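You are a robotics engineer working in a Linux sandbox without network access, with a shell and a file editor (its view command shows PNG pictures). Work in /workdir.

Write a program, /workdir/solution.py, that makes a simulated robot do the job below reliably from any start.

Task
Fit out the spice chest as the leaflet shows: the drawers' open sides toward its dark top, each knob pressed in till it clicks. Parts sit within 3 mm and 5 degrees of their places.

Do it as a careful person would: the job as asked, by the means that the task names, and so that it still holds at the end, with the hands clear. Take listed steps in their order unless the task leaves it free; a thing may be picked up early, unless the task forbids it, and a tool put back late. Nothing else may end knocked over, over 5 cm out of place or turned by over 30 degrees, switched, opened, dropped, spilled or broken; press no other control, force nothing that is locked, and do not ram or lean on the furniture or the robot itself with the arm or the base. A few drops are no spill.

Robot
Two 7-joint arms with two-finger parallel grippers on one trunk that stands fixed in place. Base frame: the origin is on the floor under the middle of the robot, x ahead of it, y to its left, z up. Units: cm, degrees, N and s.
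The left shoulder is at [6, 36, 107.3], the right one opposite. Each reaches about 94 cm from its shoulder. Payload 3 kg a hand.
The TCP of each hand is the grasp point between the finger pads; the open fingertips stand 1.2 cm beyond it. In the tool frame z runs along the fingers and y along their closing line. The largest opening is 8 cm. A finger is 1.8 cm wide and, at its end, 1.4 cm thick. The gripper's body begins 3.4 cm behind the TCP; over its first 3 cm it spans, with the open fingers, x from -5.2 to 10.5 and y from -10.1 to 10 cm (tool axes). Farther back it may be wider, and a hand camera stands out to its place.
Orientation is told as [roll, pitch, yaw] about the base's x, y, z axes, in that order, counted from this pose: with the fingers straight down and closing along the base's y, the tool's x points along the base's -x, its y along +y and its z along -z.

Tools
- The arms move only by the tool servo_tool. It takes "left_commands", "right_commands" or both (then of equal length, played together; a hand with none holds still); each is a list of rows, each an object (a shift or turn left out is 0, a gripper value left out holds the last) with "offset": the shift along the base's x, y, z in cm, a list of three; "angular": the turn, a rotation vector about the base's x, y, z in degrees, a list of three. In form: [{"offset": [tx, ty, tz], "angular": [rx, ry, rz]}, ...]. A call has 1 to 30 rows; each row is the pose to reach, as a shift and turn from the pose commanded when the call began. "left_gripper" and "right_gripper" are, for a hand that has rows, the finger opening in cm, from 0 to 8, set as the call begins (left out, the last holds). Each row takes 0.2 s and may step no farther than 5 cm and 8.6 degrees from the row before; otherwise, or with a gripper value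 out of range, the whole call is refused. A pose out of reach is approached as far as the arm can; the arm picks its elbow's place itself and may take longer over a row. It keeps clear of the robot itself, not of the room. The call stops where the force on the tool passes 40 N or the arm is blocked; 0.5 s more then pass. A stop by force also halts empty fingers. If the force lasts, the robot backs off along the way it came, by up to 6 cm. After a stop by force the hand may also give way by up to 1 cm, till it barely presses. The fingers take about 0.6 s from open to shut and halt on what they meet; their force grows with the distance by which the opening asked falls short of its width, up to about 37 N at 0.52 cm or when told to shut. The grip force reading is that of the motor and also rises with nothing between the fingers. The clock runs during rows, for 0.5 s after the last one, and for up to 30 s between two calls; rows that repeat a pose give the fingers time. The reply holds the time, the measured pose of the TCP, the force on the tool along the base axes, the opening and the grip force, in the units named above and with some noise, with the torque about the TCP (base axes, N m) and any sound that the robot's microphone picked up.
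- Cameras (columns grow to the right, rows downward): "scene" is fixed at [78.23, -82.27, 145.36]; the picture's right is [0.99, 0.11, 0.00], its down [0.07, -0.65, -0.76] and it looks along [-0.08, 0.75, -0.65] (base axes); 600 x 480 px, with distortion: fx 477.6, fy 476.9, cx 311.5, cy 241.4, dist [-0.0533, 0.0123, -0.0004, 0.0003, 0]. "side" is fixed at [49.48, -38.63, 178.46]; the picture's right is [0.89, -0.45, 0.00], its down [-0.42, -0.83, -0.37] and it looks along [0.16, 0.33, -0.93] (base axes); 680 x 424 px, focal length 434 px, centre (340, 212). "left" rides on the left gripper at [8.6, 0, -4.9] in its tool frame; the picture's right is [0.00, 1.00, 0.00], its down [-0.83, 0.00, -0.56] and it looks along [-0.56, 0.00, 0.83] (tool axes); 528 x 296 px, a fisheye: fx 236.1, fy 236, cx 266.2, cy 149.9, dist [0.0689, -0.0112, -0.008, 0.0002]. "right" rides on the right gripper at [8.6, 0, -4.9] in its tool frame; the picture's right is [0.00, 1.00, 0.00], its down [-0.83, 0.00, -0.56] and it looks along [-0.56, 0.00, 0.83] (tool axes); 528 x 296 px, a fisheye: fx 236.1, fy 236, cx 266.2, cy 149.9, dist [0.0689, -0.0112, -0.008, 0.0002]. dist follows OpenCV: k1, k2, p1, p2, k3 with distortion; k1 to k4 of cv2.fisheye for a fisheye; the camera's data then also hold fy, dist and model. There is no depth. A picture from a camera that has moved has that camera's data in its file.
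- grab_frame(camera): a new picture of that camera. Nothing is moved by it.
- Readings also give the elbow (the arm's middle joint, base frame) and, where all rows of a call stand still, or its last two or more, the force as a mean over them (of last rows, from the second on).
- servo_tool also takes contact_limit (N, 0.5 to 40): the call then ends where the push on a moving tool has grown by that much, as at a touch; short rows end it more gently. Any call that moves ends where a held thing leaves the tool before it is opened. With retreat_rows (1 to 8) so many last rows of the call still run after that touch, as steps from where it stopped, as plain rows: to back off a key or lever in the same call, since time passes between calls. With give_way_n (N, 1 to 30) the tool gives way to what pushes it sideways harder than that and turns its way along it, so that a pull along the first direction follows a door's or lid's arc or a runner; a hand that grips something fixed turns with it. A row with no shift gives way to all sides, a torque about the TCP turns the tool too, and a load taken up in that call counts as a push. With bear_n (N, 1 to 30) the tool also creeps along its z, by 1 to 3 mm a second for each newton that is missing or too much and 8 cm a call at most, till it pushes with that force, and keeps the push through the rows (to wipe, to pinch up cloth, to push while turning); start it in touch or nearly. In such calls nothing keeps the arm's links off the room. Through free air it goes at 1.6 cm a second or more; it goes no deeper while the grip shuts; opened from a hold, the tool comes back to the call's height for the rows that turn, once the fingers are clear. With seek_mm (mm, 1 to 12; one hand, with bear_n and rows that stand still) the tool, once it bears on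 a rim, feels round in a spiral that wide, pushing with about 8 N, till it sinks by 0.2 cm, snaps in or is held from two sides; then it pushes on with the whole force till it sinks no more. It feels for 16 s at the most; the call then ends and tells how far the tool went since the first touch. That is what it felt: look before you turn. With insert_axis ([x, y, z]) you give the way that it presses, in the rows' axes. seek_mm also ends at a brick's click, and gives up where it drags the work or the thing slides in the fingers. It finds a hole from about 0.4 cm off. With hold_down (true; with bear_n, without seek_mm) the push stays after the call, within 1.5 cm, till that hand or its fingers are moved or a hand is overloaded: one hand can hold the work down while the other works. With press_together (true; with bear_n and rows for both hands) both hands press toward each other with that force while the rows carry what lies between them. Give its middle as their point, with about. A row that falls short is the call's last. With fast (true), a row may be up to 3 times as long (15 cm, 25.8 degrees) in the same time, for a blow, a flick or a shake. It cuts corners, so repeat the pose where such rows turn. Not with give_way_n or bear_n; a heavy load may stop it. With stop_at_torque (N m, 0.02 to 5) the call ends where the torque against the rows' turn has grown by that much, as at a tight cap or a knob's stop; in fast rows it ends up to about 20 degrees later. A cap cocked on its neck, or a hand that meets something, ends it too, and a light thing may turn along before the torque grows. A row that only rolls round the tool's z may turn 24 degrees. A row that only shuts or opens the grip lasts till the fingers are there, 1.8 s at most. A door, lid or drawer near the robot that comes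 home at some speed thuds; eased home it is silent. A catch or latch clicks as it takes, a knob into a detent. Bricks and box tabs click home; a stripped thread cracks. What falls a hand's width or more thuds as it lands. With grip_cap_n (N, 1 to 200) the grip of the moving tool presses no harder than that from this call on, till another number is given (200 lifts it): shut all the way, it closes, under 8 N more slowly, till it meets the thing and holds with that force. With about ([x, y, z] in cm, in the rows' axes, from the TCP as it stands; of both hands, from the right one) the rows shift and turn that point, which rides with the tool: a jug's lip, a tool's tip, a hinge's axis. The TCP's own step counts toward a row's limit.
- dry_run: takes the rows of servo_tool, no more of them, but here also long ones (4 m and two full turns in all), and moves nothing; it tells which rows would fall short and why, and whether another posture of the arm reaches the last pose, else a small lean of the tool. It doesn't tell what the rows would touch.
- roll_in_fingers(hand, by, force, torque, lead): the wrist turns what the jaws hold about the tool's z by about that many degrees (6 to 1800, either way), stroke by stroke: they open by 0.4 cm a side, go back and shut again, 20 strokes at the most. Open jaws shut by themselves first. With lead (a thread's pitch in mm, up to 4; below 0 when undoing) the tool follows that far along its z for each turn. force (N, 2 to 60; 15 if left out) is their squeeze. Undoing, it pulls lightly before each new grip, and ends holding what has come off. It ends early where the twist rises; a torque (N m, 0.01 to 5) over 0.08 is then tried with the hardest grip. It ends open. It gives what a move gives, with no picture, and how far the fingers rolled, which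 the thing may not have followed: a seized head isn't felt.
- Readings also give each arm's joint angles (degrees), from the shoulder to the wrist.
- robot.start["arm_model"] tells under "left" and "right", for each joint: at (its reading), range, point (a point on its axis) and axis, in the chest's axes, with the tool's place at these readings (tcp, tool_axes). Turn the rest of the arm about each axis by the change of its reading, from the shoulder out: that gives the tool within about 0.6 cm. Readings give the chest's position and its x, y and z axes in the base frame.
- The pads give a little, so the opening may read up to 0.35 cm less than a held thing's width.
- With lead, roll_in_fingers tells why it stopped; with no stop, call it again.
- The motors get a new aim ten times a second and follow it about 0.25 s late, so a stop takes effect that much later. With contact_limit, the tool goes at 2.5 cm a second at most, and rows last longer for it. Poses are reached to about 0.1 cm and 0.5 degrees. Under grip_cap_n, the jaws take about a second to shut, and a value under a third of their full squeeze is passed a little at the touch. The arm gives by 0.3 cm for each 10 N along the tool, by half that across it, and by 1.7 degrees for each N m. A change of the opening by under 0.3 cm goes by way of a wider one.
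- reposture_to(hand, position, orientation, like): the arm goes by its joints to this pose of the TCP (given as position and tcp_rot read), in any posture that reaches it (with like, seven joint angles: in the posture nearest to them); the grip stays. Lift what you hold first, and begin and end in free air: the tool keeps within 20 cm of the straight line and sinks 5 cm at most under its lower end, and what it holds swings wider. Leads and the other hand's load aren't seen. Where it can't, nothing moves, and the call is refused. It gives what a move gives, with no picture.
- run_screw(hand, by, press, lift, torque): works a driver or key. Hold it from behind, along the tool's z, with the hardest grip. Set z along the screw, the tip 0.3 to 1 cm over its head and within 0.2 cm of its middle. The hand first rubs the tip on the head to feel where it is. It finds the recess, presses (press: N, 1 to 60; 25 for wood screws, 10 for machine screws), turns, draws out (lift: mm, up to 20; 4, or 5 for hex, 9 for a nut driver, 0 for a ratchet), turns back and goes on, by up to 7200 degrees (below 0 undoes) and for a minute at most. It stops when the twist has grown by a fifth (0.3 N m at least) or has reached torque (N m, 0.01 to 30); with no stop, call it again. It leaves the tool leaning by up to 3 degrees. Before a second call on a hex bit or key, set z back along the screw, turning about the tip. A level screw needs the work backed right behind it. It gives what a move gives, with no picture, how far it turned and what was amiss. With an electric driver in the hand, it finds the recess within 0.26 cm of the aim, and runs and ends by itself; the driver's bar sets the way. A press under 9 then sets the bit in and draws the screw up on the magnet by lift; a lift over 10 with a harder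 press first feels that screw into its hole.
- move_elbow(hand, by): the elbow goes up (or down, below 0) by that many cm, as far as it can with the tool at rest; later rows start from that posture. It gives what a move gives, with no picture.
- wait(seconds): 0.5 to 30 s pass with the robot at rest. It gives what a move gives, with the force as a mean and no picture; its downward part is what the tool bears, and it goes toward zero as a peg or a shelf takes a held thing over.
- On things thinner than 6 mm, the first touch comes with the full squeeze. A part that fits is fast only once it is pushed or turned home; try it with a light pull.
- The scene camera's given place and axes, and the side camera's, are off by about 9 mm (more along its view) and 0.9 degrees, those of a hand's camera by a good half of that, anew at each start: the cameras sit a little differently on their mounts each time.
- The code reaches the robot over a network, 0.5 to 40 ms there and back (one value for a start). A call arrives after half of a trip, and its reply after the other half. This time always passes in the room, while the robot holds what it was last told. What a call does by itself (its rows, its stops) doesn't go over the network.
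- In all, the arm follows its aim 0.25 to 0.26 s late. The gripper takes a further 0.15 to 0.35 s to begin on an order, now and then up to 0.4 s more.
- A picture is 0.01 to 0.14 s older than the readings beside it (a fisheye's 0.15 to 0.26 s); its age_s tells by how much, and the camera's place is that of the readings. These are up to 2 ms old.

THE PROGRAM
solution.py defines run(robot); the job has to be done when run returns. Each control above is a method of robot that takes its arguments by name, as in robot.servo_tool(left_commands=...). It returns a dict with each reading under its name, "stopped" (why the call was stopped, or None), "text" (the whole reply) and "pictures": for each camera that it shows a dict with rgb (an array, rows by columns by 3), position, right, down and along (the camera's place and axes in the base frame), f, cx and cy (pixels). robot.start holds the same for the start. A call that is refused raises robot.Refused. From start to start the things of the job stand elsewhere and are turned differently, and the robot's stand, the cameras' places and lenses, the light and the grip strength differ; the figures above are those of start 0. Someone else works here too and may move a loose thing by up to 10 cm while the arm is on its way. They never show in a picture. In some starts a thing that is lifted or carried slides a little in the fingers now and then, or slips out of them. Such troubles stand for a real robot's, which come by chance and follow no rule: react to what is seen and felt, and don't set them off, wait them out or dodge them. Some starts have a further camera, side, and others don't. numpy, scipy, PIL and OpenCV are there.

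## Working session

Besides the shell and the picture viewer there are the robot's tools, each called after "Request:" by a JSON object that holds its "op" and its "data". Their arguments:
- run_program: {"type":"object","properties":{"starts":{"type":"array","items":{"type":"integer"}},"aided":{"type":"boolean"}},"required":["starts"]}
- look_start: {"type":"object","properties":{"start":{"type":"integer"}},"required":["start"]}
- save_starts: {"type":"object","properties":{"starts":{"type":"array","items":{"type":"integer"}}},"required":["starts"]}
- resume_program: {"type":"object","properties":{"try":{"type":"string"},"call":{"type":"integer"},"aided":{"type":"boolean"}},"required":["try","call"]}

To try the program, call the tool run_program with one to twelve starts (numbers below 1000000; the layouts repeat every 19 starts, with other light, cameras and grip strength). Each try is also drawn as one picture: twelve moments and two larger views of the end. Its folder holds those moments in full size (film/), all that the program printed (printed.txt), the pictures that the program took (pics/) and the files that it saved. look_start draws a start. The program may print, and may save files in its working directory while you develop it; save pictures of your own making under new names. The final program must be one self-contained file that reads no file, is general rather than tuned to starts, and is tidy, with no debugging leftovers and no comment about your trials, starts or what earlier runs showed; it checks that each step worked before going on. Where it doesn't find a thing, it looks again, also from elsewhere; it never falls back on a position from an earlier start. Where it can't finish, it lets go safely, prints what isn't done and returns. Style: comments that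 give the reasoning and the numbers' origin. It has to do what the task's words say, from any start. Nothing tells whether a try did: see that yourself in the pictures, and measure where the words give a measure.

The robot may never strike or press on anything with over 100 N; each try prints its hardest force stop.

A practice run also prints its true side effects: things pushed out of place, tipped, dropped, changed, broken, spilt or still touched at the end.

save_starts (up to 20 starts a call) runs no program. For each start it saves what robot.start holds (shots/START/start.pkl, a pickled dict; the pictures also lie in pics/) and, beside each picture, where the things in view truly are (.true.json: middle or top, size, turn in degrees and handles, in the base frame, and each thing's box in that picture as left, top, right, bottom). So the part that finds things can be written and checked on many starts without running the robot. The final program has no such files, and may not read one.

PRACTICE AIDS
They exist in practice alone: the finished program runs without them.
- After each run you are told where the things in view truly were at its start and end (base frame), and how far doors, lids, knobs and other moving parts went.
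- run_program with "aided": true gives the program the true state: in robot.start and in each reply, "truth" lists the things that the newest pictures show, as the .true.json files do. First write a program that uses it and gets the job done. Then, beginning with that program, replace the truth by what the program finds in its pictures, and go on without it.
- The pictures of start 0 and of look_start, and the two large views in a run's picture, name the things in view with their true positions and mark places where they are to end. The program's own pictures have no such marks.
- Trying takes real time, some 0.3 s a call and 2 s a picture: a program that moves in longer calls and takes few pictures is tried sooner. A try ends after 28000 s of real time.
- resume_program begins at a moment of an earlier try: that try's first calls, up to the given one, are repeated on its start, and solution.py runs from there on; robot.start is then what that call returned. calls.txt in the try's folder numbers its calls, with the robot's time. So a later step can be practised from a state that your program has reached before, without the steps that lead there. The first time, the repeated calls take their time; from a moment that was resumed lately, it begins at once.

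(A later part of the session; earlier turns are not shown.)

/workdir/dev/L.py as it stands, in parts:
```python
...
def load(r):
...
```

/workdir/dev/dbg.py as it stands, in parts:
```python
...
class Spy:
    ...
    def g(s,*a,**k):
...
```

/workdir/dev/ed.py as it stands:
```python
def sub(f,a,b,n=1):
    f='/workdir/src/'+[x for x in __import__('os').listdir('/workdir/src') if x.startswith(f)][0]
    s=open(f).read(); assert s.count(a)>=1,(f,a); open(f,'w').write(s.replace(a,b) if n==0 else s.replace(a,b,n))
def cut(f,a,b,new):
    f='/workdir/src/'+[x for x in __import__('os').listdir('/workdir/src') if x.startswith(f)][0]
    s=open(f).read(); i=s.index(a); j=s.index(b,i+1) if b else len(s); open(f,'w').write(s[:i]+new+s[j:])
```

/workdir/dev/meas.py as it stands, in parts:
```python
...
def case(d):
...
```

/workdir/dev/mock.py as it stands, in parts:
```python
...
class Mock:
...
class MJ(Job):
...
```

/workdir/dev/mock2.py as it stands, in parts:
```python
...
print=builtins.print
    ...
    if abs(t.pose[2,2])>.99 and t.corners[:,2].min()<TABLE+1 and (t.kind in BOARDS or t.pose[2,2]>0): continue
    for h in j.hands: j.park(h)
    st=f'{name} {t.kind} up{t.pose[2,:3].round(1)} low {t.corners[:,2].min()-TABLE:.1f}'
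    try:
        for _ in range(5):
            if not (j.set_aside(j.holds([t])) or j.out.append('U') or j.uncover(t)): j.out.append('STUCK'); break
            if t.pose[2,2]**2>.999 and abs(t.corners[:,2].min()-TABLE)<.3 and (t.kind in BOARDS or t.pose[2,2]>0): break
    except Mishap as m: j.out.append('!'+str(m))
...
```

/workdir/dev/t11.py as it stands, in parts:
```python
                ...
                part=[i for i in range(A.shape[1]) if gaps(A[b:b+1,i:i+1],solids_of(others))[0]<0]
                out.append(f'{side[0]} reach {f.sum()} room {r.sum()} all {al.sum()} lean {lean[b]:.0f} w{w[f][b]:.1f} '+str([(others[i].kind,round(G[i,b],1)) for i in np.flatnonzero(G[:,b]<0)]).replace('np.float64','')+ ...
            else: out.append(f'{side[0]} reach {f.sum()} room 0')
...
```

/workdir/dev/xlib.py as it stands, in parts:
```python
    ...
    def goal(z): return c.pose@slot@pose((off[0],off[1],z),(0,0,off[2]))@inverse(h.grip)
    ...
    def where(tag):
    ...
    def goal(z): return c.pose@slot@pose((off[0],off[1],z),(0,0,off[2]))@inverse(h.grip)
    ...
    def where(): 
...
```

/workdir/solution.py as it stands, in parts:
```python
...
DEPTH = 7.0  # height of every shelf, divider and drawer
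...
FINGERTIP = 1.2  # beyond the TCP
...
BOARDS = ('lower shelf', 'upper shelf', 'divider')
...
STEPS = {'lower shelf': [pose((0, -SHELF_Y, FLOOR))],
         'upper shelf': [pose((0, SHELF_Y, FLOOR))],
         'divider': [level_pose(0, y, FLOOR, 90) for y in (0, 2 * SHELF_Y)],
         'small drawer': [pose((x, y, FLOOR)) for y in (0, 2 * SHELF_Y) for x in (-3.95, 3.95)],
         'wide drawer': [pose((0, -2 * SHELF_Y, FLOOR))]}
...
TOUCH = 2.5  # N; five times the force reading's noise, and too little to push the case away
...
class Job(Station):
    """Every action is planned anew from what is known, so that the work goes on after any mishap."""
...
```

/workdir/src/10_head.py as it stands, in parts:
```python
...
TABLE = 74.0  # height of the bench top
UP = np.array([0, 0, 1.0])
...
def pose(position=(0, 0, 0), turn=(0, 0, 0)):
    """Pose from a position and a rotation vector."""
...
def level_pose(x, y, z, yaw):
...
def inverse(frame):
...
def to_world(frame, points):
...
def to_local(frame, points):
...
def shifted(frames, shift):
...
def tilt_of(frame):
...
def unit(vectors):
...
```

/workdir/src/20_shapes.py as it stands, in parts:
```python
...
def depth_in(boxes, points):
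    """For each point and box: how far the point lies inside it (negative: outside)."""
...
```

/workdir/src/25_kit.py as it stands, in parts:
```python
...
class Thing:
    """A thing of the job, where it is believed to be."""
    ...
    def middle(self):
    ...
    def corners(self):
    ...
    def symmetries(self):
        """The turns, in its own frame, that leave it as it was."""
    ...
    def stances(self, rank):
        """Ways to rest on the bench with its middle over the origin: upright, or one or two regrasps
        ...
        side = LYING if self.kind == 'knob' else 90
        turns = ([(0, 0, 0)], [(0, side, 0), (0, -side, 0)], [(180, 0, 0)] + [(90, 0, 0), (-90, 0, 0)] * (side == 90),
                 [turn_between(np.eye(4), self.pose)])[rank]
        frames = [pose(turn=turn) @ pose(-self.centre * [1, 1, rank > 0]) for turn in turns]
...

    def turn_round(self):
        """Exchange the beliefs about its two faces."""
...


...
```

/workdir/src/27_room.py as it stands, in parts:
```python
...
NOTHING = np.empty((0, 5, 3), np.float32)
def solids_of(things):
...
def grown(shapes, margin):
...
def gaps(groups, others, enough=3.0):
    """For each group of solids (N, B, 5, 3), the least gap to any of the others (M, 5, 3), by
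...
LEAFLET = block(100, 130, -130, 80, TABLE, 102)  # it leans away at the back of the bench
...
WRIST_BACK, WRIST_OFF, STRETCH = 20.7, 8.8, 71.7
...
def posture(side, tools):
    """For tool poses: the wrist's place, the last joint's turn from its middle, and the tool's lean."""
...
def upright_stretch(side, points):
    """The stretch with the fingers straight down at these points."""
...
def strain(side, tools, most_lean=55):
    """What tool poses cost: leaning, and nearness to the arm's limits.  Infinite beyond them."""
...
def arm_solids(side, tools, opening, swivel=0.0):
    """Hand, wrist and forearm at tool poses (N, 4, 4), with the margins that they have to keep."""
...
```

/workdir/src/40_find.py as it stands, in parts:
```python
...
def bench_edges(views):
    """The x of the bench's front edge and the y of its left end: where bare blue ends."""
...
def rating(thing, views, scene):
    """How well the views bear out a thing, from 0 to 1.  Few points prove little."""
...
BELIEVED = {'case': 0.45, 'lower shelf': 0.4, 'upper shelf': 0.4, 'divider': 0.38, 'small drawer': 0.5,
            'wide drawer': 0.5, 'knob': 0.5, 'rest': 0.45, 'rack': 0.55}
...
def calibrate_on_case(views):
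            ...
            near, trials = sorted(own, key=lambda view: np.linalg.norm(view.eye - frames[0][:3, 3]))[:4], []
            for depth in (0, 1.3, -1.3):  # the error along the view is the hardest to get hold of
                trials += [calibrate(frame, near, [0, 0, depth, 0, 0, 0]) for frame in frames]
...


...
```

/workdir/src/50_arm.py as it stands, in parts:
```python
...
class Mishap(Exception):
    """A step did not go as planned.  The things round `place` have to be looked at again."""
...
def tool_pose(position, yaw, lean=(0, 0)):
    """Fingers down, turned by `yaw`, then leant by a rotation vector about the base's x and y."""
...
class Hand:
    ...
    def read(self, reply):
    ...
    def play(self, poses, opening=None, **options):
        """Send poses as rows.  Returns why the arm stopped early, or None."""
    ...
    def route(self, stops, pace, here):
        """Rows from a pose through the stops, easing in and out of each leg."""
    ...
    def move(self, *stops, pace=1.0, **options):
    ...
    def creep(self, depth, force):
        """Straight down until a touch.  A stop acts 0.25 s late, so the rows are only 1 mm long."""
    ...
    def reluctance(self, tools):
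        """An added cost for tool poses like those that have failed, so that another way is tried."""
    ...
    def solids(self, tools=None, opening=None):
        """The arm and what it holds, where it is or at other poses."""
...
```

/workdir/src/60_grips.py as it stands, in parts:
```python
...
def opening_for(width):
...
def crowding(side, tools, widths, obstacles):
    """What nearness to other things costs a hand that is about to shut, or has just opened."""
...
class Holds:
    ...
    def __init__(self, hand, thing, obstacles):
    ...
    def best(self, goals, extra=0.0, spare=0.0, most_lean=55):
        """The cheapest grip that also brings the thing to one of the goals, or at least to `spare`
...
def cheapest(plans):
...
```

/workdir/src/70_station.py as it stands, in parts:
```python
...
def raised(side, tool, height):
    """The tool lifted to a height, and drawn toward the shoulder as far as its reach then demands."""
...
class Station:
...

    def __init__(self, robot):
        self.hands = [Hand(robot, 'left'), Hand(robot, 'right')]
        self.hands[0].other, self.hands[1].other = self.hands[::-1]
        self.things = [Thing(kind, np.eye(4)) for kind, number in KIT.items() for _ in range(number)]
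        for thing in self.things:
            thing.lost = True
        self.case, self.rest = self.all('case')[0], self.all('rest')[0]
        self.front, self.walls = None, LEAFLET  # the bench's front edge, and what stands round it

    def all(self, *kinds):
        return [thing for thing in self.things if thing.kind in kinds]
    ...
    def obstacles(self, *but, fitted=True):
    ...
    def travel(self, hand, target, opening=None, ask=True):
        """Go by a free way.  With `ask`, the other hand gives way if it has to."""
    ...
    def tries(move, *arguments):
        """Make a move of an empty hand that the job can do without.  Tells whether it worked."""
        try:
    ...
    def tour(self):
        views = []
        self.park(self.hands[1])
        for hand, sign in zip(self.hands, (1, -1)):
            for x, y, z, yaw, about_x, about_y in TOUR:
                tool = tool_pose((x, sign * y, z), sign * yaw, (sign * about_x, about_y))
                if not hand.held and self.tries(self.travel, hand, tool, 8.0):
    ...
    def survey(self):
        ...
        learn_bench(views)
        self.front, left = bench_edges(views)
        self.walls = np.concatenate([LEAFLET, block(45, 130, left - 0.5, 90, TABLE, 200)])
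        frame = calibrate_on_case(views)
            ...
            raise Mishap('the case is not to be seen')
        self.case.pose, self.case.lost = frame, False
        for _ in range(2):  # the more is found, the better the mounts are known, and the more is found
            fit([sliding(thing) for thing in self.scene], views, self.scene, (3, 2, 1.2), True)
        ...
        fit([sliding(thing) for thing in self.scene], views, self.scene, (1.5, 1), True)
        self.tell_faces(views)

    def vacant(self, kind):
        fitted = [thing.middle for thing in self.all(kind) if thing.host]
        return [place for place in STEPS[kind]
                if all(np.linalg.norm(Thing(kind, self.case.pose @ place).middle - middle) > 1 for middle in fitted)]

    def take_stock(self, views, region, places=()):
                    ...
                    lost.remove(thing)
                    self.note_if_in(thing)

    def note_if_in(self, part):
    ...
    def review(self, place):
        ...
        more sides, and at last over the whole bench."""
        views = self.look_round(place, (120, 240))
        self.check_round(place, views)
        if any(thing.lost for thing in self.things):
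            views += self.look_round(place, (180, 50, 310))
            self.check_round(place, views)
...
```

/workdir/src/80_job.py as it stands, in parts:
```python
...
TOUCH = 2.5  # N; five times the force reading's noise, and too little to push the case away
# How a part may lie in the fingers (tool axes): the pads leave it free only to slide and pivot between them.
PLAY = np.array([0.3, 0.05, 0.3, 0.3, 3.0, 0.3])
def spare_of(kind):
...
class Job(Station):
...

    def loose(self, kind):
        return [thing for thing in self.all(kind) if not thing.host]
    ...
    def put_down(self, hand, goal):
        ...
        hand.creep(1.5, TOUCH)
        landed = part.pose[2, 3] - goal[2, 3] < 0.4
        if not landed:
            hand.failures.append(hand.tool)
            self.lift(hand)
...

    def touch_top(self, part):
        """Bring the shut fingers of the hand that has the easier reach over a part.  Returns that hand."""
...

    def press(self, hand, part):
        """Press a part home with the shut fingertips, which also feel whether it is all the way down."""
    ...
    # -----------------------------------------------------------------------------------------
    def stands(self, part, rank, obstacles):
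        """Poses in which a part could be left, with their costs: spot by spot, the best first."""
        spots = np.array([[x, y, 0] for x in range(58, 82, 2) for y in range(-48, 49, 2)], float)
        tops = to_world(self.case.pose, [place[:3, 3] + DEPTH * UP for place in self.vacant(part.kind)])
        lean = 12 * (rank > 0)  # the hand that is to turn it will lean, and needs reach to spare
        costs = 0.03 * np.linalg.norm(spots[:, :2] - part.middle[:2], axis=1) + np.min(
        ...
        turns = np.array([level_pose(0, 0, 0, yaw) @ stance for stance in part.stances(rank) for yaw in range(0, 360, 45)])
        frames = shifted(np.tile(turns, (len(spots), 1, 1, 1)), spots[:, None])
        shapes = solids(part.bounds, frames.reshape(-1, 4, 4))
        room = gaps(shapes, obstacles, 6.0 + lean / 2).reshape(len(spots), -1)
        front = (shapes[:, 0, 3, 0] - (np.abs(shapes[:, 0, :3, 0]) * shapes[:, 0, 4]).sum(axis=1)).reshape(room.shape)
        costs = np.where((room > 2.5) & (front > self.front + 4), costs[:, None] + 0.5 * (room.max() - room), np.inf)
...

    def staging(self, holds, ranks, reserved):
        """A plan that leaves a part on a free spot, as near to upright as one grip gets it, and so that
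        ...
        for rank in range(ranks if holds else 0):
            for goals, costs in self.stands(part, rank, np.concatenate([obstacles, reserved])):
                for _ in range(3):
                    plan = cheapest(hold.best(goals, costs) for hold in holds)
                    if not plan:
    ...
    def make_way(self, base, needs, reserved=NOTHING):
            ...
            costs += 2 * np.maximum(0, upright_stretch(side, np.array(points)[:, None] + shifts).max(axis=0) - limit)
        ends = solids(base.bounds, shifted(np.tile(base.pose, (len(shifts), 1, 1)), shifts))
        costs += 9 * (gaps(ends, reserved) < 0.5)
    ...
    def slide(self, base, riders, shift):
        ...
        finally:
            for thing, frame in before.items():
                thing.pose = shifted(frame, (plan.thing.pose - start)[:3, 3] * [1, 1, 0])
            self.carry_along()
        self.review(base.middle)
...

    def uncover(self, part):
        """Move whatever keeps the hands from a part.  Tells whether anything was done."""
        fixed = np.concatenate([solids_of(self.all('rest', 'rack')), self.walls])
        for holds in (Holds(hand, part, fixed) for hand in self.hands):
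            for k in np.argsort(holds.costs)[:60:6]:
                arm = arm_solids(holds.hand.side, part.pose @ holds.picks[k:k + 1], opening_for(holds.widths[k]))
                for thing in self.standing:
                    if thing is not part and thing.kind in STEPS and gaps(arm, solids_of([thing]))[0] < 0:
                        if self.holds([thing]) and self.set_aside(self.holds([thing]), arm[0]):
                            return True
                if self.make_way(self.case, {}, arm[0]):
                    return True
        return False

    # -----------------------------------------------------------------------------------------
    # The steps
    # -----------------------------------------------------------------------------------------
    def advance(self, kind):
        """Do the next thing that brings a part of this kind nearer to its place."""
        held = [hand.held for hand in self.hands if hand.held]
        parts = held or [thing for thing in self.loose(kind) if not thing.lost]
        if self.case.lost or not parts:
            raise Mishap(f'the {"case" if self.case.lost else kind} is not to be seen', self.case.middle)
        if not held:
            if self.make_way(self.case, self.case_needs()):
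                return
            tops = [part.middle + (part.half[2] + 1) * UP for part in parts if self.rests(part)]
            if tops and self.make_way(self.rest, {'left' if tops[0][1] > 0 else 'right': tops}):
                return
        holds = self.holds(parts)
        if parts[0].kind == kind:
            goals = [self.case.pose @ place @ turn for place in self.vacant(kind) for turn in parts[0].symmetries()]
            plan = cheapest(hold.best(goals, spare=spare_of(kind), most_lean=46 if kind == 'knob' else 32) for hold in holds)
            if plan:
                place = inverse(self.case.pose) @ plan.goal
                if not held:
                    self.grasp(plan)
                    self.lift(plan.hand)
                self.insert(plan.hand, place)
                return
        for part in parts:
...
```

```bash
cd /workdir; python3 - <<'EOF'
exec(open('/workdir/dev/ed.py').read())
sub('25',"""    def turn_round(self):""",'''    def bed_down(self):
        """If it very nearly rests on the bench in one of its stances, take it that it does."""
        up = self.pose[2, :3]
        for stance in self.stances(0) + self.stances(1) + self.stances(2):
            wanted = up * [1, 1, 0] if self.kind == 'knob' else stance[2, :3]
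            if self.kind == 'knob':  # it may have rolled any way about its axis
                wanted = unit(wanted) * np.hypot(*stance[2, :2]) + stance[2, 2] * UP
            if up @ wanted > (0.97 if self.kind == 'knob' else 0.997) and abs(self.middle - to_world(stance, self.centre))[2] < 0.35:
                turn = pose(turn=np.degrees(np.cross(self.pose[:3, :3] @ wanted, UP)))
                self.pose = pose(np.r_[self.middle[:2], to_world(stance, self.centre)[2]]) @ turn @ pose(-self.middle) @ self.pose
                return

    def turn_round(self):''')
sub('25',"""            wanted = up * [1, 1, 0] if self.kind == 'knob' else stance[2, :3]
            if self.kind == 'knob':  # it may have rolled any way about its axis
                wanted = unit(wanted) * np.hypot(*stance[2, :2]) + stance[2, 2] * UP
""","""            wanted = stance[2, :3]
            if self.kind == 'knob':  # it may have rolled any way about its axis
                wanted = unit(up * [1, 1, 0]) * np.hypot(*wanted[:2]) + wanted[2] * UP
""")
sub('70',"""                    self.note_if_in(thing)
""","""                    thing.bed_down()
                    self.note_if_in(thing)
""")
sub('70',"""        self.front, self.walls = None, LEAFLET  # the bench's front edge, and what stands round it
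""","""        self.front, self.walls = None, LEAFLET  # the bench's front edge, and what stands round it
        self.tours = self.reviews = 0  # each new one looks from other places than the last
""")
sub('70',"""        views = []
        self.park(self.hands[1])
""","""        views, offset = [], level_pose(0, 0, 0, 140 * self.tours)[:3, 0] * 2.5 * (self.tours > 0)
        self.tours += 1
        self.park(self.hands[1])
""")
sub('70',"tool_pose((x, sign * y, z), sign * yaw,","tool_pose(offset + (x, sign * y, z), sign * yaw,")
sub('70',"""        views = self.look_round(place, (120, 240))
""","""        azimuths = np.array([120, 240, 180, 50, 310]) + 12 * (self.reviews % 3 - 1)
        self.reviews += 1
        views = self.look_round(place, azimuths[:2])
""")
sub('70',"self.look_round(place, (180, 50, 310))","self.look_round(place, azimuths[2:])")
sub('70',"""        self.front, left = bench_edges(views)
""","""        front, left = bench_edges(views)
""")
sub('70',"""        self.case.pose, self.case.lost = frame, False
""","""        self.front, self.case.pose, self.case.lost = front, frame, False
""")
sub('70',"""        self.tell_faces(views)

    def vacant""","""        self.tell_faces(views)
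        for thing in self.things:
            if thing.lost:
                raise Mishap(f'the {thing.kind} is not to be seen', self.case.middle)

    def vacant""")
sub('40',"for depth in (0, 1.3, -1.3):","for depth in (0, 1.3, -1.3, 2.3, -2.3):")
# staging
sub('80',"""        frames = shifted(np.tile(turns, (len(spots), 1, 1, 1)), spots[:, None])
        shapes = solids(part.bounds, frames.reshape(-1, 4, 4))
        room = gaps(shapes, obstacles, 6.0 + lean / 2).reshape(len(spots), -1)
""","""        frames = shifted(np.tile(turns, (len(spots), 1, 1, 1)), spots[:, None])
        shapes = solids(part.bounds, shifted(frames, 2.6 * (spots[:, None, 2:] > 0) * UP).reshape(-1, 4, 4))
        room = gaps(shapes, obstacles, 6.0 + lean / 2).reshape(len(spots), -1)
""")
sub('80',"""        tops = to_world(self.case.pose, [place[:3, 3] + DEPTH * UP for place in self.vacant(part.kind)])
""","""        if part.kind == 'knob' and rank == 0 and tilt_of(part.pose) > 45:
            # The hand that rights a knob ends with its camera below it, so this takes a raised place.
            spots = to_world(self.rest.pose, [[x, y, self.rest.shape.high[2]] for x in (-4, 0, 4) for y in (-3, 3)]) - TABLE * UP
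        tops = to_world(self.case.pose, [place[:3, 3] + DEPTH * UP for place in self.vacant(part.kind)])
""")
sub('80',"plan = cheapest(hold.best(goals, costs) for hold in holds)","plan = cheapest(hold.best(goals, costs, spare=0.2) for hold in holds)")
sub('80',"""        landed = part.pose[2, 3] - goal[2, 3] < 0.4
        if not landed:
""","""        if part.middle[2] - to_world(goal, part.centre)[2] > 0.6:
""")
# make_way
sub('80',"""        ends = solids(base.bounds, shifted(""","""        if base is self.rest:  # it is no part of the chest, so it has to end within 5 cm of where it stood
            astray = np.linalg.norm(self.drawn + shifts, axis=1)
            costs += (astray > 4.3) * (0.5 + 0.1 * astray)
        ends = solids(base.bounds, shifted(""")
sub('80',"""    def loose(self, kind):""","""    def __init__(self, robot):
        super().__init__(robot)
        self.drawn = np.zeros(3)  # how far the rest has been drawn from its place

    def loose(self, kind):""")
sub('80',"""            for thing, frame in before.items():
                thing.pose = shifted(frame, (plan.thing.pose - start)[:3, 3] * [1, 1, 0])
""","""            shift = (plan.thing.pose - start)[:3, 3] * [1, 1, 0]
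            self.drawn += shift * (base is self.rest)
            for thing, frame in before.items():
                thing.pose = shifted(frame, shift)
""")
cut('80',"    def uncover(",None,'''    def uncover(self, part):
        """Move something that keeps the hands from a part.  Tells whether anything was done."""
        fixed = np.concatenate([solids_of(self.all('rest', 'rack')), self.walls])
        movable = [thing for thing in self.standing if thing is not part and not thing.lost and thing.kind not in ('rest', 'rack')]
        options = []
        for holds in (Holds(hand, part, fixed) for hand in self.hands):
            arms = arm_solids(holds.hand.side, part.pose @ holds.picks, opening_for(holds.widths))
            blocks = np.array([gaps(arms, solids_of([thing]), 0.1) < 0 for thing in movable]).T
            options += [(cost + 5 * blocked.sum(), arm, tuple(blocked)) for cost, arm, blocked in zip(holds.costs, arms, blocks)]
        tried = set()
        for _, arm, blocked in sorted(options, key=lambda option: option[0]):
            if blocked not in tried and len(tried) < 4 and 0 < sum(blocked) < 3:
                tried.add(blocked)
                for thing in itertools.compress(movable, blocked):
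                    if self.make_way(thing, {}, arm) if thing is self.case else self.set_aside(self.holds([thing]), arm):
                        return True
        return False

    def drag(self, part):
        """Draw a part that offers no grip toward the open, with the fingertips resting on it.  Tells
        whether there was a way to."""
        shifts = np.array([level_pose(0, 0, 0, angle)[:3, 0] * length for angle in range(0, 360, 15) for length in (4, 8, 12)])
        others, shares = self.obstacles(part), np.linspace(0, 1, 7)[:, None]
        frames = shifted(np.tile(part.pose, (len(shifts), len(shares), 1, 1)), shifts[:, None] * shares)
        along = gaps(solids(part.bounds, shifted(frames, 0.3 * UP).reshape(-1, 4, 4)), others).reshape(frames.shape[:2])
        room = gaps(solids(part.bounds, shifted(frames[:, -1], (TABLE - part.middle[2]) * UP)), others, 5.0)
        costs = 0.1 * np.linalg.norm(shifts, axis=1) - room + 10 * np.maximum(0, np.minimum(0, along[:, 0]) - along.min(axis=1))
        costs[part.corners[:, 0].min() + shifts[:, 0] < self.front + 3] = np.inf
        line = part.middle + np.arange(0, part.radius, 0.05)[:, None] * UP
        top = line[depth_in(part.bounds, to_local(part.pose, line))[:, 0] >= 0][-1]
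        for shift in shifts[np.argsort(costs)[:12]]:
            hand = self.hover(top + shift * shares, self.obstacles(part))
            if hand:
                hand.move(shifted(hand.aim, -(HOVER - 1.2) * UP), pace=0.15, contact_limit=4)
                hand.creep(2.5, TOUCH)
                hand.play(hand.route([shifted(hand.aim, shift)], 0.1, hand.aim), bear_n=3)
                hand.move(shifted(hand.aim, 5 * UP))
                part.pose, part.lost = shifted(part.pose, shift), True
                self.review(part.middle)
                return True
        return False

    # -----------------------------------------------------------------------------------------
    # The steps
    # -----------------------------------------------------------------------------------------
    def fit_one(self, parts):
        """Take one of the parts to a place of its kind, if a single grip does for that."""
        kind = parts[0].kind
        goals = [self.case.pose @ place @ turn for place in self.vacant(kind) for turn in parts[0].symmetries()]
        plan = cheapest(hold.best(goals, spare=spare_of(kind), most_lean=46 if kind == 'knob' else 32) for hold in self.holds(parts))
        if plan:
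            place = inverse(self.case.pose) @ plan.goal
            if not plan.hand.held:
                self.grasp(plan)
                self.lift(plan.hand)
            self.insert(plan.hand, place)
        return bool(plan)

    def advance(self, kind):
        """Do the next thing that brings a part of this kind nearer to its place."""
        held = [hand.held for hand in self.hands if hand.held]
        for part in self.all(kind):
            if part.host and not part.home and not held:
                hand = self.hover([np.r_[part.middle[:2], part.corners[:, 2].max()]], self.obstacles(fitted=False))
                if not hand:
                    raise Mishap(f'no finger gets to the {kind}', part.middle)
                self.press(hand, part)
                return
        over_case = solids(self.case.bounds + [[1, 1, 0], [-1, -1, 9]], self.case.pose)
        strays = [thing for thing in self.standing
                  if thing.kind in STEPS and not thing.lost and gaps(solids_of([thing])[None], over_case)[0] < 0]
        parts = held or strays or [thing for thing in self.loose(kind) if not thing.lost]
        if self.case.lost or not parts:
            raise Mishap(f'the {"case" if self.case.lost else kind} is not to be seen', self.case.middle)
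        if not held and not strays:
            tops = [part.middle + (part.half[2] + 1) * UP for part in parts if self.rests(part)]
            if (self.make_way(self.case, self.case_needs())
                    or tops and self.make_way(self.rest, {'left' if tops[0][1] > 0 else 'right': tops})):
                return
        # One that has fallen is the hardest to fit, so it gets the first choice of places.
        due = [part for part in parts if part.kind == kind]
        fallen = [part for part in due if abs(part.pose[2, 2]) < 0.99]
        if (any(self.fit_one(group) for group in (fallen, due) if group)
                or any(self.set_aside(self.holds([part])) for part in parts)
                or not held and any(free(part) for free in (self.uncover, self.drag) for part in parts)):
            return
        raise Mishap(f'no grip gets the {parts[0].kind} to its place', parts[0].middle)

    def inspect(self):
        """Look the finished chest over.  A knob that is not seen in its place is felt for again."""
        views = self.look_round(self.case.middle, (140, 220))
        self.expect(self.case, views)
        for knob in self.all('knob'):
            knob.home = rating(knob, views, self.scene) > 0.5 * BELIEVED['knob']

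    def work(self):
        """Go on until all is fitted, or until too many actions or mishaps have not got one more part in."""
        place, inspected, most, actions, mishaps = None, False, 0, 0, 0
        while actions < 25 and mishaps < 8:
            undone = [kind for kind in STEPS for part in self.all(kind) if not part.home]
            if len(self.things) - len(undone) > most:
                most, actions, mishaps = len(self.things) - len(undone), 0, 0
            actions += 1
            try:
                if self.front is None:
                    self.survey()
                elif place is not None:
                    self.review(place)
                elif undone:
                    self.advance(undone[0])
                elif not inspected:
                    self.inspect()
                    inspected = True
                else:
                    return
                place = None
            except Mishap as mishap:
                print(f'Trouble: {mishap}.')
                place, mishaps = mishap.place, mishaps + 1

    def finish(self):
        """Leave nothing in the hands and the hands clear, and tell how things stand."""
        for hand in self.hands:
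            if hand.held:
                self.tries(lambda: self.set_aside(self.holds([hand.held])))
            if hand.held:  # let it down where it is, until it rests on something
                self.tries(lambda: hand.move(shifted(hand.aim, (TABLE - hand.held.corners[:, 2].min()) * UP),
                                             pace=0.1, contact_limit=4))
                self.tries(self.release, hand)
        for hand in self.hands:
            if not self.tries(self.park, hand):
                self.tries(hand.move, raised(hand.side, hand.aim, 100))
        undone = [part.kind for part in self.all(*STEPS) if not part.home]
        print('Not fitted: ' + ', '.join(undone) + '.' if undone else 'The chest is fitted out.')


def run(robot):
    job = Job(robot)
    try:
        job.work()
    finally:
        job.finish()
''')
cut('80',"    def touch_top(","    def press(",'''    def hover(self, points, obstacles):
        """Bring shut fingers over the first of the points, turned so that they could touch all of them.
        Returns the hand, or None."""
        leans = [(0, 0)] + [lean * level_pose(0, 0, 0, angle)[:2, 0] for lean in (15, 30, 45) for angle in range(0, 360, 45)]
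        turns = np.array([tool_pose((0, 0, 0), yaw, lean) @ pose((0, 0, -FINGERTIP)) for yaw in range(0, 360, 15) for lean in leans])
        tools = np.array([shifted(turns, point + 0.6 * UP) for point in points])
        options = []
        for hand in self.hands:
            costs = strain(hand.side, shifted(tools[0], HOVER * UP)) + hand.reluctance(shifted(tools[0], HOVER * UP))
            costs += sum(strain(hand.side, row) + crowding(hand.side, row, np.full(len(row), -1.5), obstacles) for row in tools)
            options.append((costs.min(), hand, tools[:, costs.argmin()]))
        cost, hand, path = min(options, key=lambda option: option[0])
        if np.isinf(cost):
            return None
        self.clear_for(hand, path)
        self.travel(hand, shifted(path[0], HOVER * UP), 0.0)
        return hand

''')
sub('80',"""# How a part may lie""","""HOVER = 6.5  # above a thing that is to be touched: a part that sticks in its opening stands that high
# How a part may lie""")
sub('70','"""Make a move of an empty hand that the job can do without.  Tells whether it worked."""','"""Make a move that the job can do without.  Tells whether it worked."""')
s=open('/workdir/dev/mock2.py').read()
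s=s.replace("j.uncover(t))","j.uncover(t) or j.out.append('D') or j.drag(t))").replace("    for h in j.hands: j.park(h)\n","    for h in j.hands: j.park(h)\n    t.bed_down()\n").replace("            if t.pose[2,2]**2>.999 and abs(t.corners[:,2].min()-TABLE)<.3 and","            if t.lost: j.out.append(str(t.middle.round())); break\n            if t.pose[2,2]**2>.999 and")
open('/workdir/dev/mock2.py','w').write(s)
EOF
timeout 550 python3 dev/mock2.py 0 > tmp/o0 2>&1 & timeout 550 python3 dev/mock2.py 1 > tmp/o1 2>&1; wait; sort tmp/o0 tmp/o1
```

```text
20.0 upper shelf up[-0.  -0.9  0.4] low 2.2 cpu9 U Rsd >[78,-48] nw U Rc ~case[3,-10] Lus44°(13.4) >[60,-2 x90] Lus53°(7.2) >[62,0 z180] 
20.1 wide drawer up[-0.5  0.8  0. ] low 0.4 cpu4 Rwd20°(8.4) >[61,-41 x90] Rwd45°(8.0) >[64,-44] nw 
20.3 knob up[-0. -0. -1.] low 0.0 cpu2 U D [66.  9. 76.] 
20.6 knob up[-1.  -0.   0.2] low -0.5 cpu9 Lk >[65,49 x76] nw Lk >[65,49 x76] nw Lk >[65,49 x76] nw Lk >[65,49 x76] nw Lk >[65,49 x76] nw 
20.7 divider up[-1.   0.  -0.1] low 0.0 cpu3 Ld45°(11.4) >[80,40] 
21.0 divider up[ 1.  -0.  -0.1] low 0.0 cpu2 Ld6°(4.7) >[82,50 x90] nw Ld45°(7.1) >[80,48] nw 
21.3 knob up[ 0. -0.  1.] low 2.5 cpu0 Lk1° >[80,46] nw 
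21.5 small drawer up[-1.  0.  0.] low 0.5 cpu1 Lsd37°(9.2) >[64,-26] 
21.6 knob up[-1.   0.   0.2] low -0.5 cpu7 U Ld >[74,44] U Lus7° >[62,-24] Lk(4.3) >[63,47 x76] nw Lk >[63,47 x76] nw Lk >[63,47 x76] nw 
21.7 divider up[-0.  -0.2 -1. ] low 0.5 cpu2 U Rc ~case[7,0] Ld20°(6.0) >[64,2 z180] 
24.0 divider up[-0. -1. -0.] low -0.0 cpu6 U Rsd >[78,-24] U Rc ~case[0,-5] Ld15°(11.2) >[76,46 y90] nw Ld45°(12.5) >[80,46 z180] nw 
24.2 small drawer up[-0. -1.  0.] low 0.3 cpu6 U Lk22°(3.4) >[60,-14] nw U Rsd >[62,-44] U Rsd >[62,-26] U Rc ~case[0,-9] Lsd37°(12.5) >[80,50 x90] 
24.3 knob up[-1.  -0.1  0.3] low 0.0 cpu16 U D STUCK 
24.7 divider up[-0.  -0.9 -0.4] low 2.1 cpu2 Ld27°(7.7) >[84,46 y90] nw Ld45°(12.5) >[80,46] nw 
24.8 lower shelf up[-0.   0.9  0.4] low 2.0 cpu6 U D [84. 27. 78.] 
30.0 divider up[-0. -1.  0.] low -0.0 cpu43 U Rsd >[80,-18] U Lc ~case[0,-7] Ld(5.3) >[74,15 y90] Ld(5.1) >[74,15 y90] Ld(5.1) >[74,15 y90] 
30.2 knob up[-1.   0.   0.2] low -0.5 cpu2 U Ld >[78,48] nw U Lc ~case[0,-2] U D [70. 31. 75.] 
30.3 upper shelf up[ 0.6 -0.  -0.8] low 0.5 cpu1 Rus20° >[62,-22 z180] 
30.4 small drawer up[-1.  0.  0.] low -0.0 cpu1 Rsd >[64,-42 x90] Rsd45°(6.7) >[64,-38] 
30.5 divider up[-0.  1. -0.] low -0.0 cpu26 Ld(9.5) >[73,48 y90] nw Ld(9.0) >[73,48 y90] nw Ld(9.0) >[73,48 y90] nw Ld(9.0) >[73,48 y90] nw Ld(9.0) >[73,48 y90] nw 
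35.0 upper shelf up[ 0.3  0.9 -0.4] low 0.1 cpu5 U Lls8°(4.0) >[80,40] U Ld >[62,-2] Lus36°(15.5) >[68,-24 x90] Rus45°(9.3) >[76,-48 z180] 
35.1 wide drawer up[-1.  0.  0.] low 0.5 cpu0 Rwd45°(8.0) >[62,-34] 
35.2 small drawer up[-0.  1. -0.] low -0.0 cpu3 Rsd7°x(4.3) >[66,-32 y90] Lsd52°x(10.5) >[66,-28] 
35.5 knob up[-1.   0.   0.2] low -0.5 cpu16 U Rsdx >[62,-32] Rk >[60,-15 x76] nw Lk >[60,-15 x76] Lk >[60,-15 x76] Lk >[60,-15 x76] 
35.7 lower shelf up[-0.2  0.   1. ] low -0.1 cpu1 Lls19°(5.7) >[60,-38] 
```

```bash
cd /workdir; cat > dev/t27.py <<'EOF'
__name__='x'; exec(open('/workdir/dev/mock.py').read())
D=pickle.load(open('/workdir/dev/drops0.pkl','rb'))+pickle.load(open('/workdir/dev/drops1.pkl','rb'))
name,sc,idx,front,walls=[d for d in D if d[0]=='30.5'][0]
r=Mock(int(name[:2])); j=MJ(r); j.robot=r; j.out=[]
j.things=[Thing(k,p) for k,p in sc]; j.case=j.things[0]; j.rest=j.all('rest')[0]; j.front,j.walls=front,walls; t=j.things[idx]; t.bed_down()
ob=j.obstacles(t); print(walls[-1,3:])
for goals,costs in j.stands(t,2,ob): print(goals[0,:3,3],costs.min(),len(goals))
for x,y in [(62,40),(70,40),(76,44),(62,-30),(70,-40),(62,0)]:
  out=[]
  for yaw in range(0,360,45):
    th=Thing('divider',shifted(level_pose(0,0,0,yaw)@t.stances(2)[1],[x,y,0]))
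    G=np.array([shifted(level_pose(0,0,0,w)@t.stances(0)[0]@s,[x,y,0]) for w in range(0,360,45) for s in t.symmetries()])
    p=cheapest(Holds(h,th,walls).best(G,spare=.2) for h in j.hands); out.append('-' if not p else f'{p.cost:.1f}')
  print(x,y,out)
EOF
python3 dev/t27.py
```

```text
[[ 87.5   73.35 137.  ]
 [ 42.5   16.65  63.  ]]
[ 60. -44.  81.] 2.1923266796555567 8
[ 64. -48.  81.] 2.2964985427183677 96
[ 60. -34.  81.] 2.3198391933267843 8
[62. 48. 81.] 3.295555524824719 48
[ 62. -28.  81.] 3.3393250691686953 48
[ 60. -20.  81.] 3.4052145167121086 8
[70. 48. 81.] 3.5404925558822393 96
[ 70. -48.  81.] 3.885183858982685 96
62 40 ['12.2', '12.2', '12.2', '-', '12.2', '12.2', '12.2', '-']
70 40 ['11.5', '11.9', '12.3', '11.5', '11.5', '11.9', '12.3', '11.5']
76 44 ['11.5', '-', '12.4', '11.5', '11.5', '-', '12.4', '11.5']
62 -30 ['11.5', '11.5', '11.5', '11.5', '11.5', '11.5', '11.5', '11.5']
70 -40 ['11.5', '11.5', '12.3', '11.9', '11.5', '11.5', '12.3', '11.9']
62 0 ['12.1', '11.5', '11.5', '11.5', '12.1', '11.5', '11.5', '11.5']
```

```bash
cd /workdir; python3 - <<'EOF'
exec(open('/workdir/dev/ed.py').read())
sub('25',"""[(180, 0, 0)] + [(90, 0, 0), (-90, 0, 0)] * (side == 90),
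                 [turn_between""","""
                 [(180, 0, 0)] * (self.kind not in BOARDS) + [(90, 0, 0), (-90, 0, 0)] * (self.kind != 'knob'),
                 [turn_between""")
sub('25',"[(0, side, 0), (0, -side, 0)], \n","[(0, side, 0), (0, -side, 0)],\n")
cut('80',"    def stands(","    def staging(",'''    def stands(self, holds, rank, reserved):
        """Poses in which a part could be left, with their costs: spot by spot, the best first."""
        part = holds[0].thing
        spots = np.array([[x, y, TABLE] for x in range(58, 82, 2) for y in range(-48, 49, 2)], float)
        if part.kind == 'knob' and rank == 0 and tilt_of(part.pose) > 45:
            # The hand that rights a knob ends with its camera below it, so this takes a raised place.
            spots = to_world(self.rest.pose, [[x, y, self.rest.shape.high[2]] for x in (-4, 0, 4) for y in (-3, 3)])
        tops = to_world(self.case.pose, [place[:3, 3] + DEPTH * UP for place in self.vacant(part.kind)])
        lean = 6 * (rank > 0)  # the hand that is to turn it will lean, and needs more room and reach
        beyond = {hand: np.maximum(0, upright_stretch(hand.side, spots + 2 * part.half[2] * UP) - STRETCH + 2 + lean) / (1 + lean)
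                  for hand in self.hands}
        way = np.linalg.norm(spots[:, :2] - part.middle[:2], axis=1)
        costs = (0.03 * way + 9 * (rank == 3) * (way < 8) + np.min([beyond[hold.hand] for hold in holds], axis=0)
                 + np.min([beyond[hand] + 0.3 * max(0, upright_stretch(hand.side, tops).min() - STRETCH) for hand in beyond], axis=0))
        turns = np.array([level_pose(0, 0, -TABLE, yaw) @ stance for stance in part.stances(rank) for yaw in range(0, 360, 45)])
        frames = shifted(np.tile(turns, (len(spots), 1, 1, 1)), spots[:, None])
        shapes = solids(part.bounds, shifted(frames, 2.6 * (spots[:, None, 2:] > TABLE + 1) * UP).reshape(-1, 4, 4))
        others = np.concatenate([holds[0].obstacles, grown(self.walls, 2 + lean), reserved])
        room = gaps(shapes, others, 6.0 + lean / 2).reshape(len(spots), -1)
        front = (shapes[:, 0, 3, 0] - (np.abs(shapes[:, 0, :3, 0]) * shapes[:, 0, 4]).sum(axis=1)).reshape(room.shape)
        costs = np.where((room > 2.5) & (front > self.front + 4), costs[:, None] + 0.5 * (room.max() - room), np.inf)
        symmetries = part.symmetries() if rank or part.kind != 'knob' else [np.eye(4)]
        for _ in range(12):
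            best = costs.min(axis=1).argmin()
            free = np.isfinite(costs[best])
            if free.any():
                yield (frames[best, free, None] @ symmetries).reshape(-1, 4, 4), np.repeat(costs[best, free], len(symmetries))
            costs[np.linalg.norm(spots - spots[best], axis=1) < 4.5] = np.inf

''')
sub('80',"self.stands(part, rank, np.concatenate([obstacles, reserved]))","self.stands(holds, rank, reserved)")
s=open('/workdir/dev/mock2.py').read()
s=s.replace("    j.things=[Thing(k,p) for k,p in sc];","    kn=sc[idx][0]=='knob'\n    if kn: sc=[(k,p if k in('case','knob','rest','rack') else pose((0,0,0))) for k,p in sc]\n    j.things=[Thing(k,p) for k,p in sc];")
open('/workdir/dev/mock2.py','w').write(s)
EOF
timeout 550 python3 dev/mock2.py 0 > tmp/o0 2>&1 & timeout 550 python3 dev/mock2.py 1 > tmp/o1 2>&1; wait; sort tmp/o0 tmp/o1 | grep -E "knob|divider|Trace|Error"
```

```text
20.3 knob up[-0. -0. -1.] low 0.0 cpu1 U D [66.  9. 76.] 
20.6 knob up[-1.  -0.   0.2] low -0.5 cpu9 Lk >[79,41 x76] nw Lk >[69,41 x76] nw Lk >[79,41 x76] nw Lk >[69,41 x76] nw Lk >[79,41 x76] nw 
20.7 divider up[-1.   0.  -0.1] low 0.0 cpu2 Ld45°(11.4) >[80,40] 
21.0 divider up[ 1.  -0.  -0.1] low 0.0 cpu1 Ld6°(3.0) >[82,42 x90] Ld45°(8.6) >[78,44] nw 
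21.3 knob up[ 0. -0.  1.] low 2.5 cpu0 Lk1° >[80,42] nw 
21.6 knob up[-1.   0.   0.2] low -0.5 cpu8 Lk(3.5) >[60,-21 x76] Rk >[60,-29 x76] nw Rk >[60,-37 x76] nw Rk >[60,-45 x76] nw Rk >[60,-37 x76] nw 
21.7 divider up[-0.  -0.2 -1. ] low 0.5 cpu1 U Rc ~case[7,0] Ld20°(6.0) >[64,2 z180] 
24.0 divider up[-0. -1. -0.] low -0.0 cpu10 U Rsd >[78,-24] U Rc ~case[0,-5] Ld15°(10.7) >[73,42 y90] nw Ld(8.2) >[71,10 y90] Ld(7.7) >[73,42 y90] nw 
24.3 knob up[-1.  -0.1  0.3] low 0.0 cpu7 U Rc ~case[0,-3] Lk7°(3.6) >[77,42 x74] nw Lk7°(4.0) >[73,34 x74] Lk7°(3.0) >[77,42 x74] nw Lk7°(4.0) >[73,34 x74] 
24.7 divider up[-0.  -0.9 -0.4] low 2.1 cpu4 Ld4°(6.5) >[79,42 y117] Ld18°(7.7) >[76,42 z180] nw 
30.0 divider up[-0. -1.  0.] low -0.0 cpu17 U Rsd >[80,-18] U Lc ~case[0,-7] Ld(5.9) >[76,13 y90] Ld(7.5) >[70,13 y90] Ld7°(8.3) >[76,15 y90] 
30.2 knob up[-1.   0.   0.2] low -0.5 cpu1 U Lc ~case[0,-2] U D [72. 15. 75.] 
30.5 divider up[-0.  1. -0.] low -0.0 cpu7 Ld7°(13.3) >[78,11 y90] Ld8°(12.4) >[62,-19 y90] Rd(5.1) >[62,-42 y90] Rd45°(11.5) >[62,-46] nw 
35.5 knob up[-1.   0.   0.2] low -0.5 cpu10 Rk >[60,-19 x76] nw Rk >[60,-27 x76] nw Rk >[60,-35 x76] nw Rk >[60,-43 x76] nw Rk >[60,-35 x76] nw 
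```

```bash
cd /workdir; cat > dev/t27.py <<'EOF'
__name__='x'; exec(open('/workdir/dev/mock.py').read())
D=pickle.load(open('/workdir/dev/drops0.pkl','rb'))+pickle.load(open('/workdir/dev/drops1.pkl','rb'))
def mk(n):
    name,sc,idx,front,walls=[d for d in D if d[0]==n][0]
    if sc[idx][0]=='knob': sc=[(k,p if k in('case','knob','rest','rack') else pose((0,0,0))) for k,p in sc]
    r=Mock(int(name[:2])); j=MJ(r); j.robot=r; j.out=[]
    j.things=[Thing(k,p) for k,p in sc]; j.case=j.things[0]; j.rest=j.all('rest')[0]; j.front,j.walls=front,walls; t=j.things[idx]; t.bed_down(); return j,t
for n,xy in (('24.0',(73,42)),('35.5',(60,-27))):
  j,t=mk(n); ob=j.obstacles(t); print([(x.kind[:4],x.middle[:2].round()) for x in j.things if x.middle[2]>70],j.walls[-1,3,1]-j.walls[-1,4,1])
  for yaw in range(0,360,45):
    th=Thing(t.kind,shifted(level_pose(0,0,0,yaw)@t.stances(1 if t.kind=='knob' else 2)[0],[*xy,0]))
    H=[Holds(h,th,ob) for h in j.hands]
    print(yaw,[(len(h.grips),posture(h.hand.side,th.pose@h.picks)[2].max(initial=0).round(),np.sort(np.degrees(np.arccos(-h.grips[:,2,2])))[:1].round()) for h in H],[(g[0,:2,3].round(),round(p.cost) if (p:=cheapest(h.best(g,c,spare=.2) for h in H if len(h.grips))) else None) for g,c in list(j.stands(H,0,NOTHING))[:4]])
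EOF
python3 dev/t27.py | sed 's/np.float64//g; s/array//g'
```

```text
[('case', ([75., -1.])), ('wide', ([ 73., -38.])), ('smal', ([ 85., -38.])), ('smal', ([ 76., -18.])), ('smal', ([ 65., -22.])), ('smal', ([ 89., -25.])), ('rack', ([63., 25.])), ('lowe', ([86., 24.])), ('uppe', ([81., 23.])), ('rest', ([81., 23.])), ('divi', ([74., 26.])), ('knob', ([74., 33.])), ('knob', ([67., 40.])), ('knob', ([58., 22.])), ('knob', ([81., 35.])), ('knob', ([61.,  3.])), ('divi', ([76., 14.]))] 57.300003
0 [(162, (30.0), ([60.])), (0, (0.0), ([], dtype=float64))] [(([74., 44.]), None), (([70., 48.]), None), (([80., 42.]), None), (([78., 48.]), None)]
45 [(141, (37.0), ([52.])), (0, (0.0), ([], dtype=float64))] [(([74., 44.]), None), (([70., 48.]), None), (([80., 42.]), None), (([78., 48.]), None)]
90 [(162, (30.0), ([60.])), (0, (0.0), ([], dtype=float64))] [(([74., 44.]), None), (([70., 48.]), None), (([80., 42.]), None), (([78., 48.]), None)]
135 [(141, (38.0), ([68.])), (0, (0.0), ([], dtype=float64))] [(([74., 44.]), None), (([70., 48.]), None), (([80., 42.]), None), (([78., 48.]), None)]
180 [(162, (30.0), ([75.])), (0, (0.0), ([], dtype=float64))] [(([74., 44.]), None), (([70., 48.]), None), (([80., 42.]), None), (([78., 48.]), None)]
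225 [(141, (38.0), ([75.])), (0, (0.0), ([], dtype=float64))] [(([74., 44.]), None), (([70., 48.]), None), (([80., 42.]), None), (([78., 48.]), None)]
270 [(162, (30.0), ([60.])), (0, (0.0), ([], dtype=float64))] [(([74., 44.]), None), (([70., 48.]), None), (([80., 42.]), None), (([78., 48.]), None)]
315 [(141, (38.0), ([60.])), (0, (0.0), ([], dtype=float64))] [(([74., 44.]), None), (([70., 48.]), None), (([80., 42.]), None), (([78., 48.]), None)]
[('case', ([ 80., -10.])), ('rack', ([63., 20.])), ('rest', ([79., 20.])), ('knob', ([81.,  9.])), ('knob', ([93., 30.])), ('knob', ([66.,  5.])), ('knob', ([71.,  6.])), ('knob', ([ 64., -11.]))] 52.699997
0 [(3, (29.0), ([98.])), (20, (31.0), ([45.]))] [(([76., 16.]), None), (([82., 20.]), None), (([76., 24.]), None)]
45 [(0, (0.0), ([], dtype=float64)), (11, (31.0), ([45.]))] [(([76., 16.]), None), (([82., 20.]), None), (([76., 24.]), None)]
90 [(1, (16.0), ([60.])), (21, (31.0), ([45.]))] [(([76., 16.]), None), (([82., 20.]), None), (([76., 24.]), None)]
135 [(8, (31.0), ([45.])), (21, (31.0), ([45.]))] [(([76., 16.]), None), (([82., 20.]), None), (([76., 24.]), None)]
180 [(4, (31.0), ([45.])), (19, (29.0), ([60.]))] [(([76., 16.]), None), (([82., 20.]), None), (([76., 24.]), None)]
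225 [(0, (0.0), ([], dtype=float64)), (10, (29.0), ([60.]))] [(([76., 16.]), None), (([82., 20.]), None), (([76., 24.]), None)]
270 [(1, (22.0), ([98.])), (21, (31.0), ([45.]))] [(([76., 16.]), None), (([82., 20.]), None), (([76., 24.]), None)]
315 [(5, (29.0), ([90.])), (21, (31.0), ([45.]))] [(([76., 16.]), None), (([82., 20.]), None), (([76., 24.]), None)]
```

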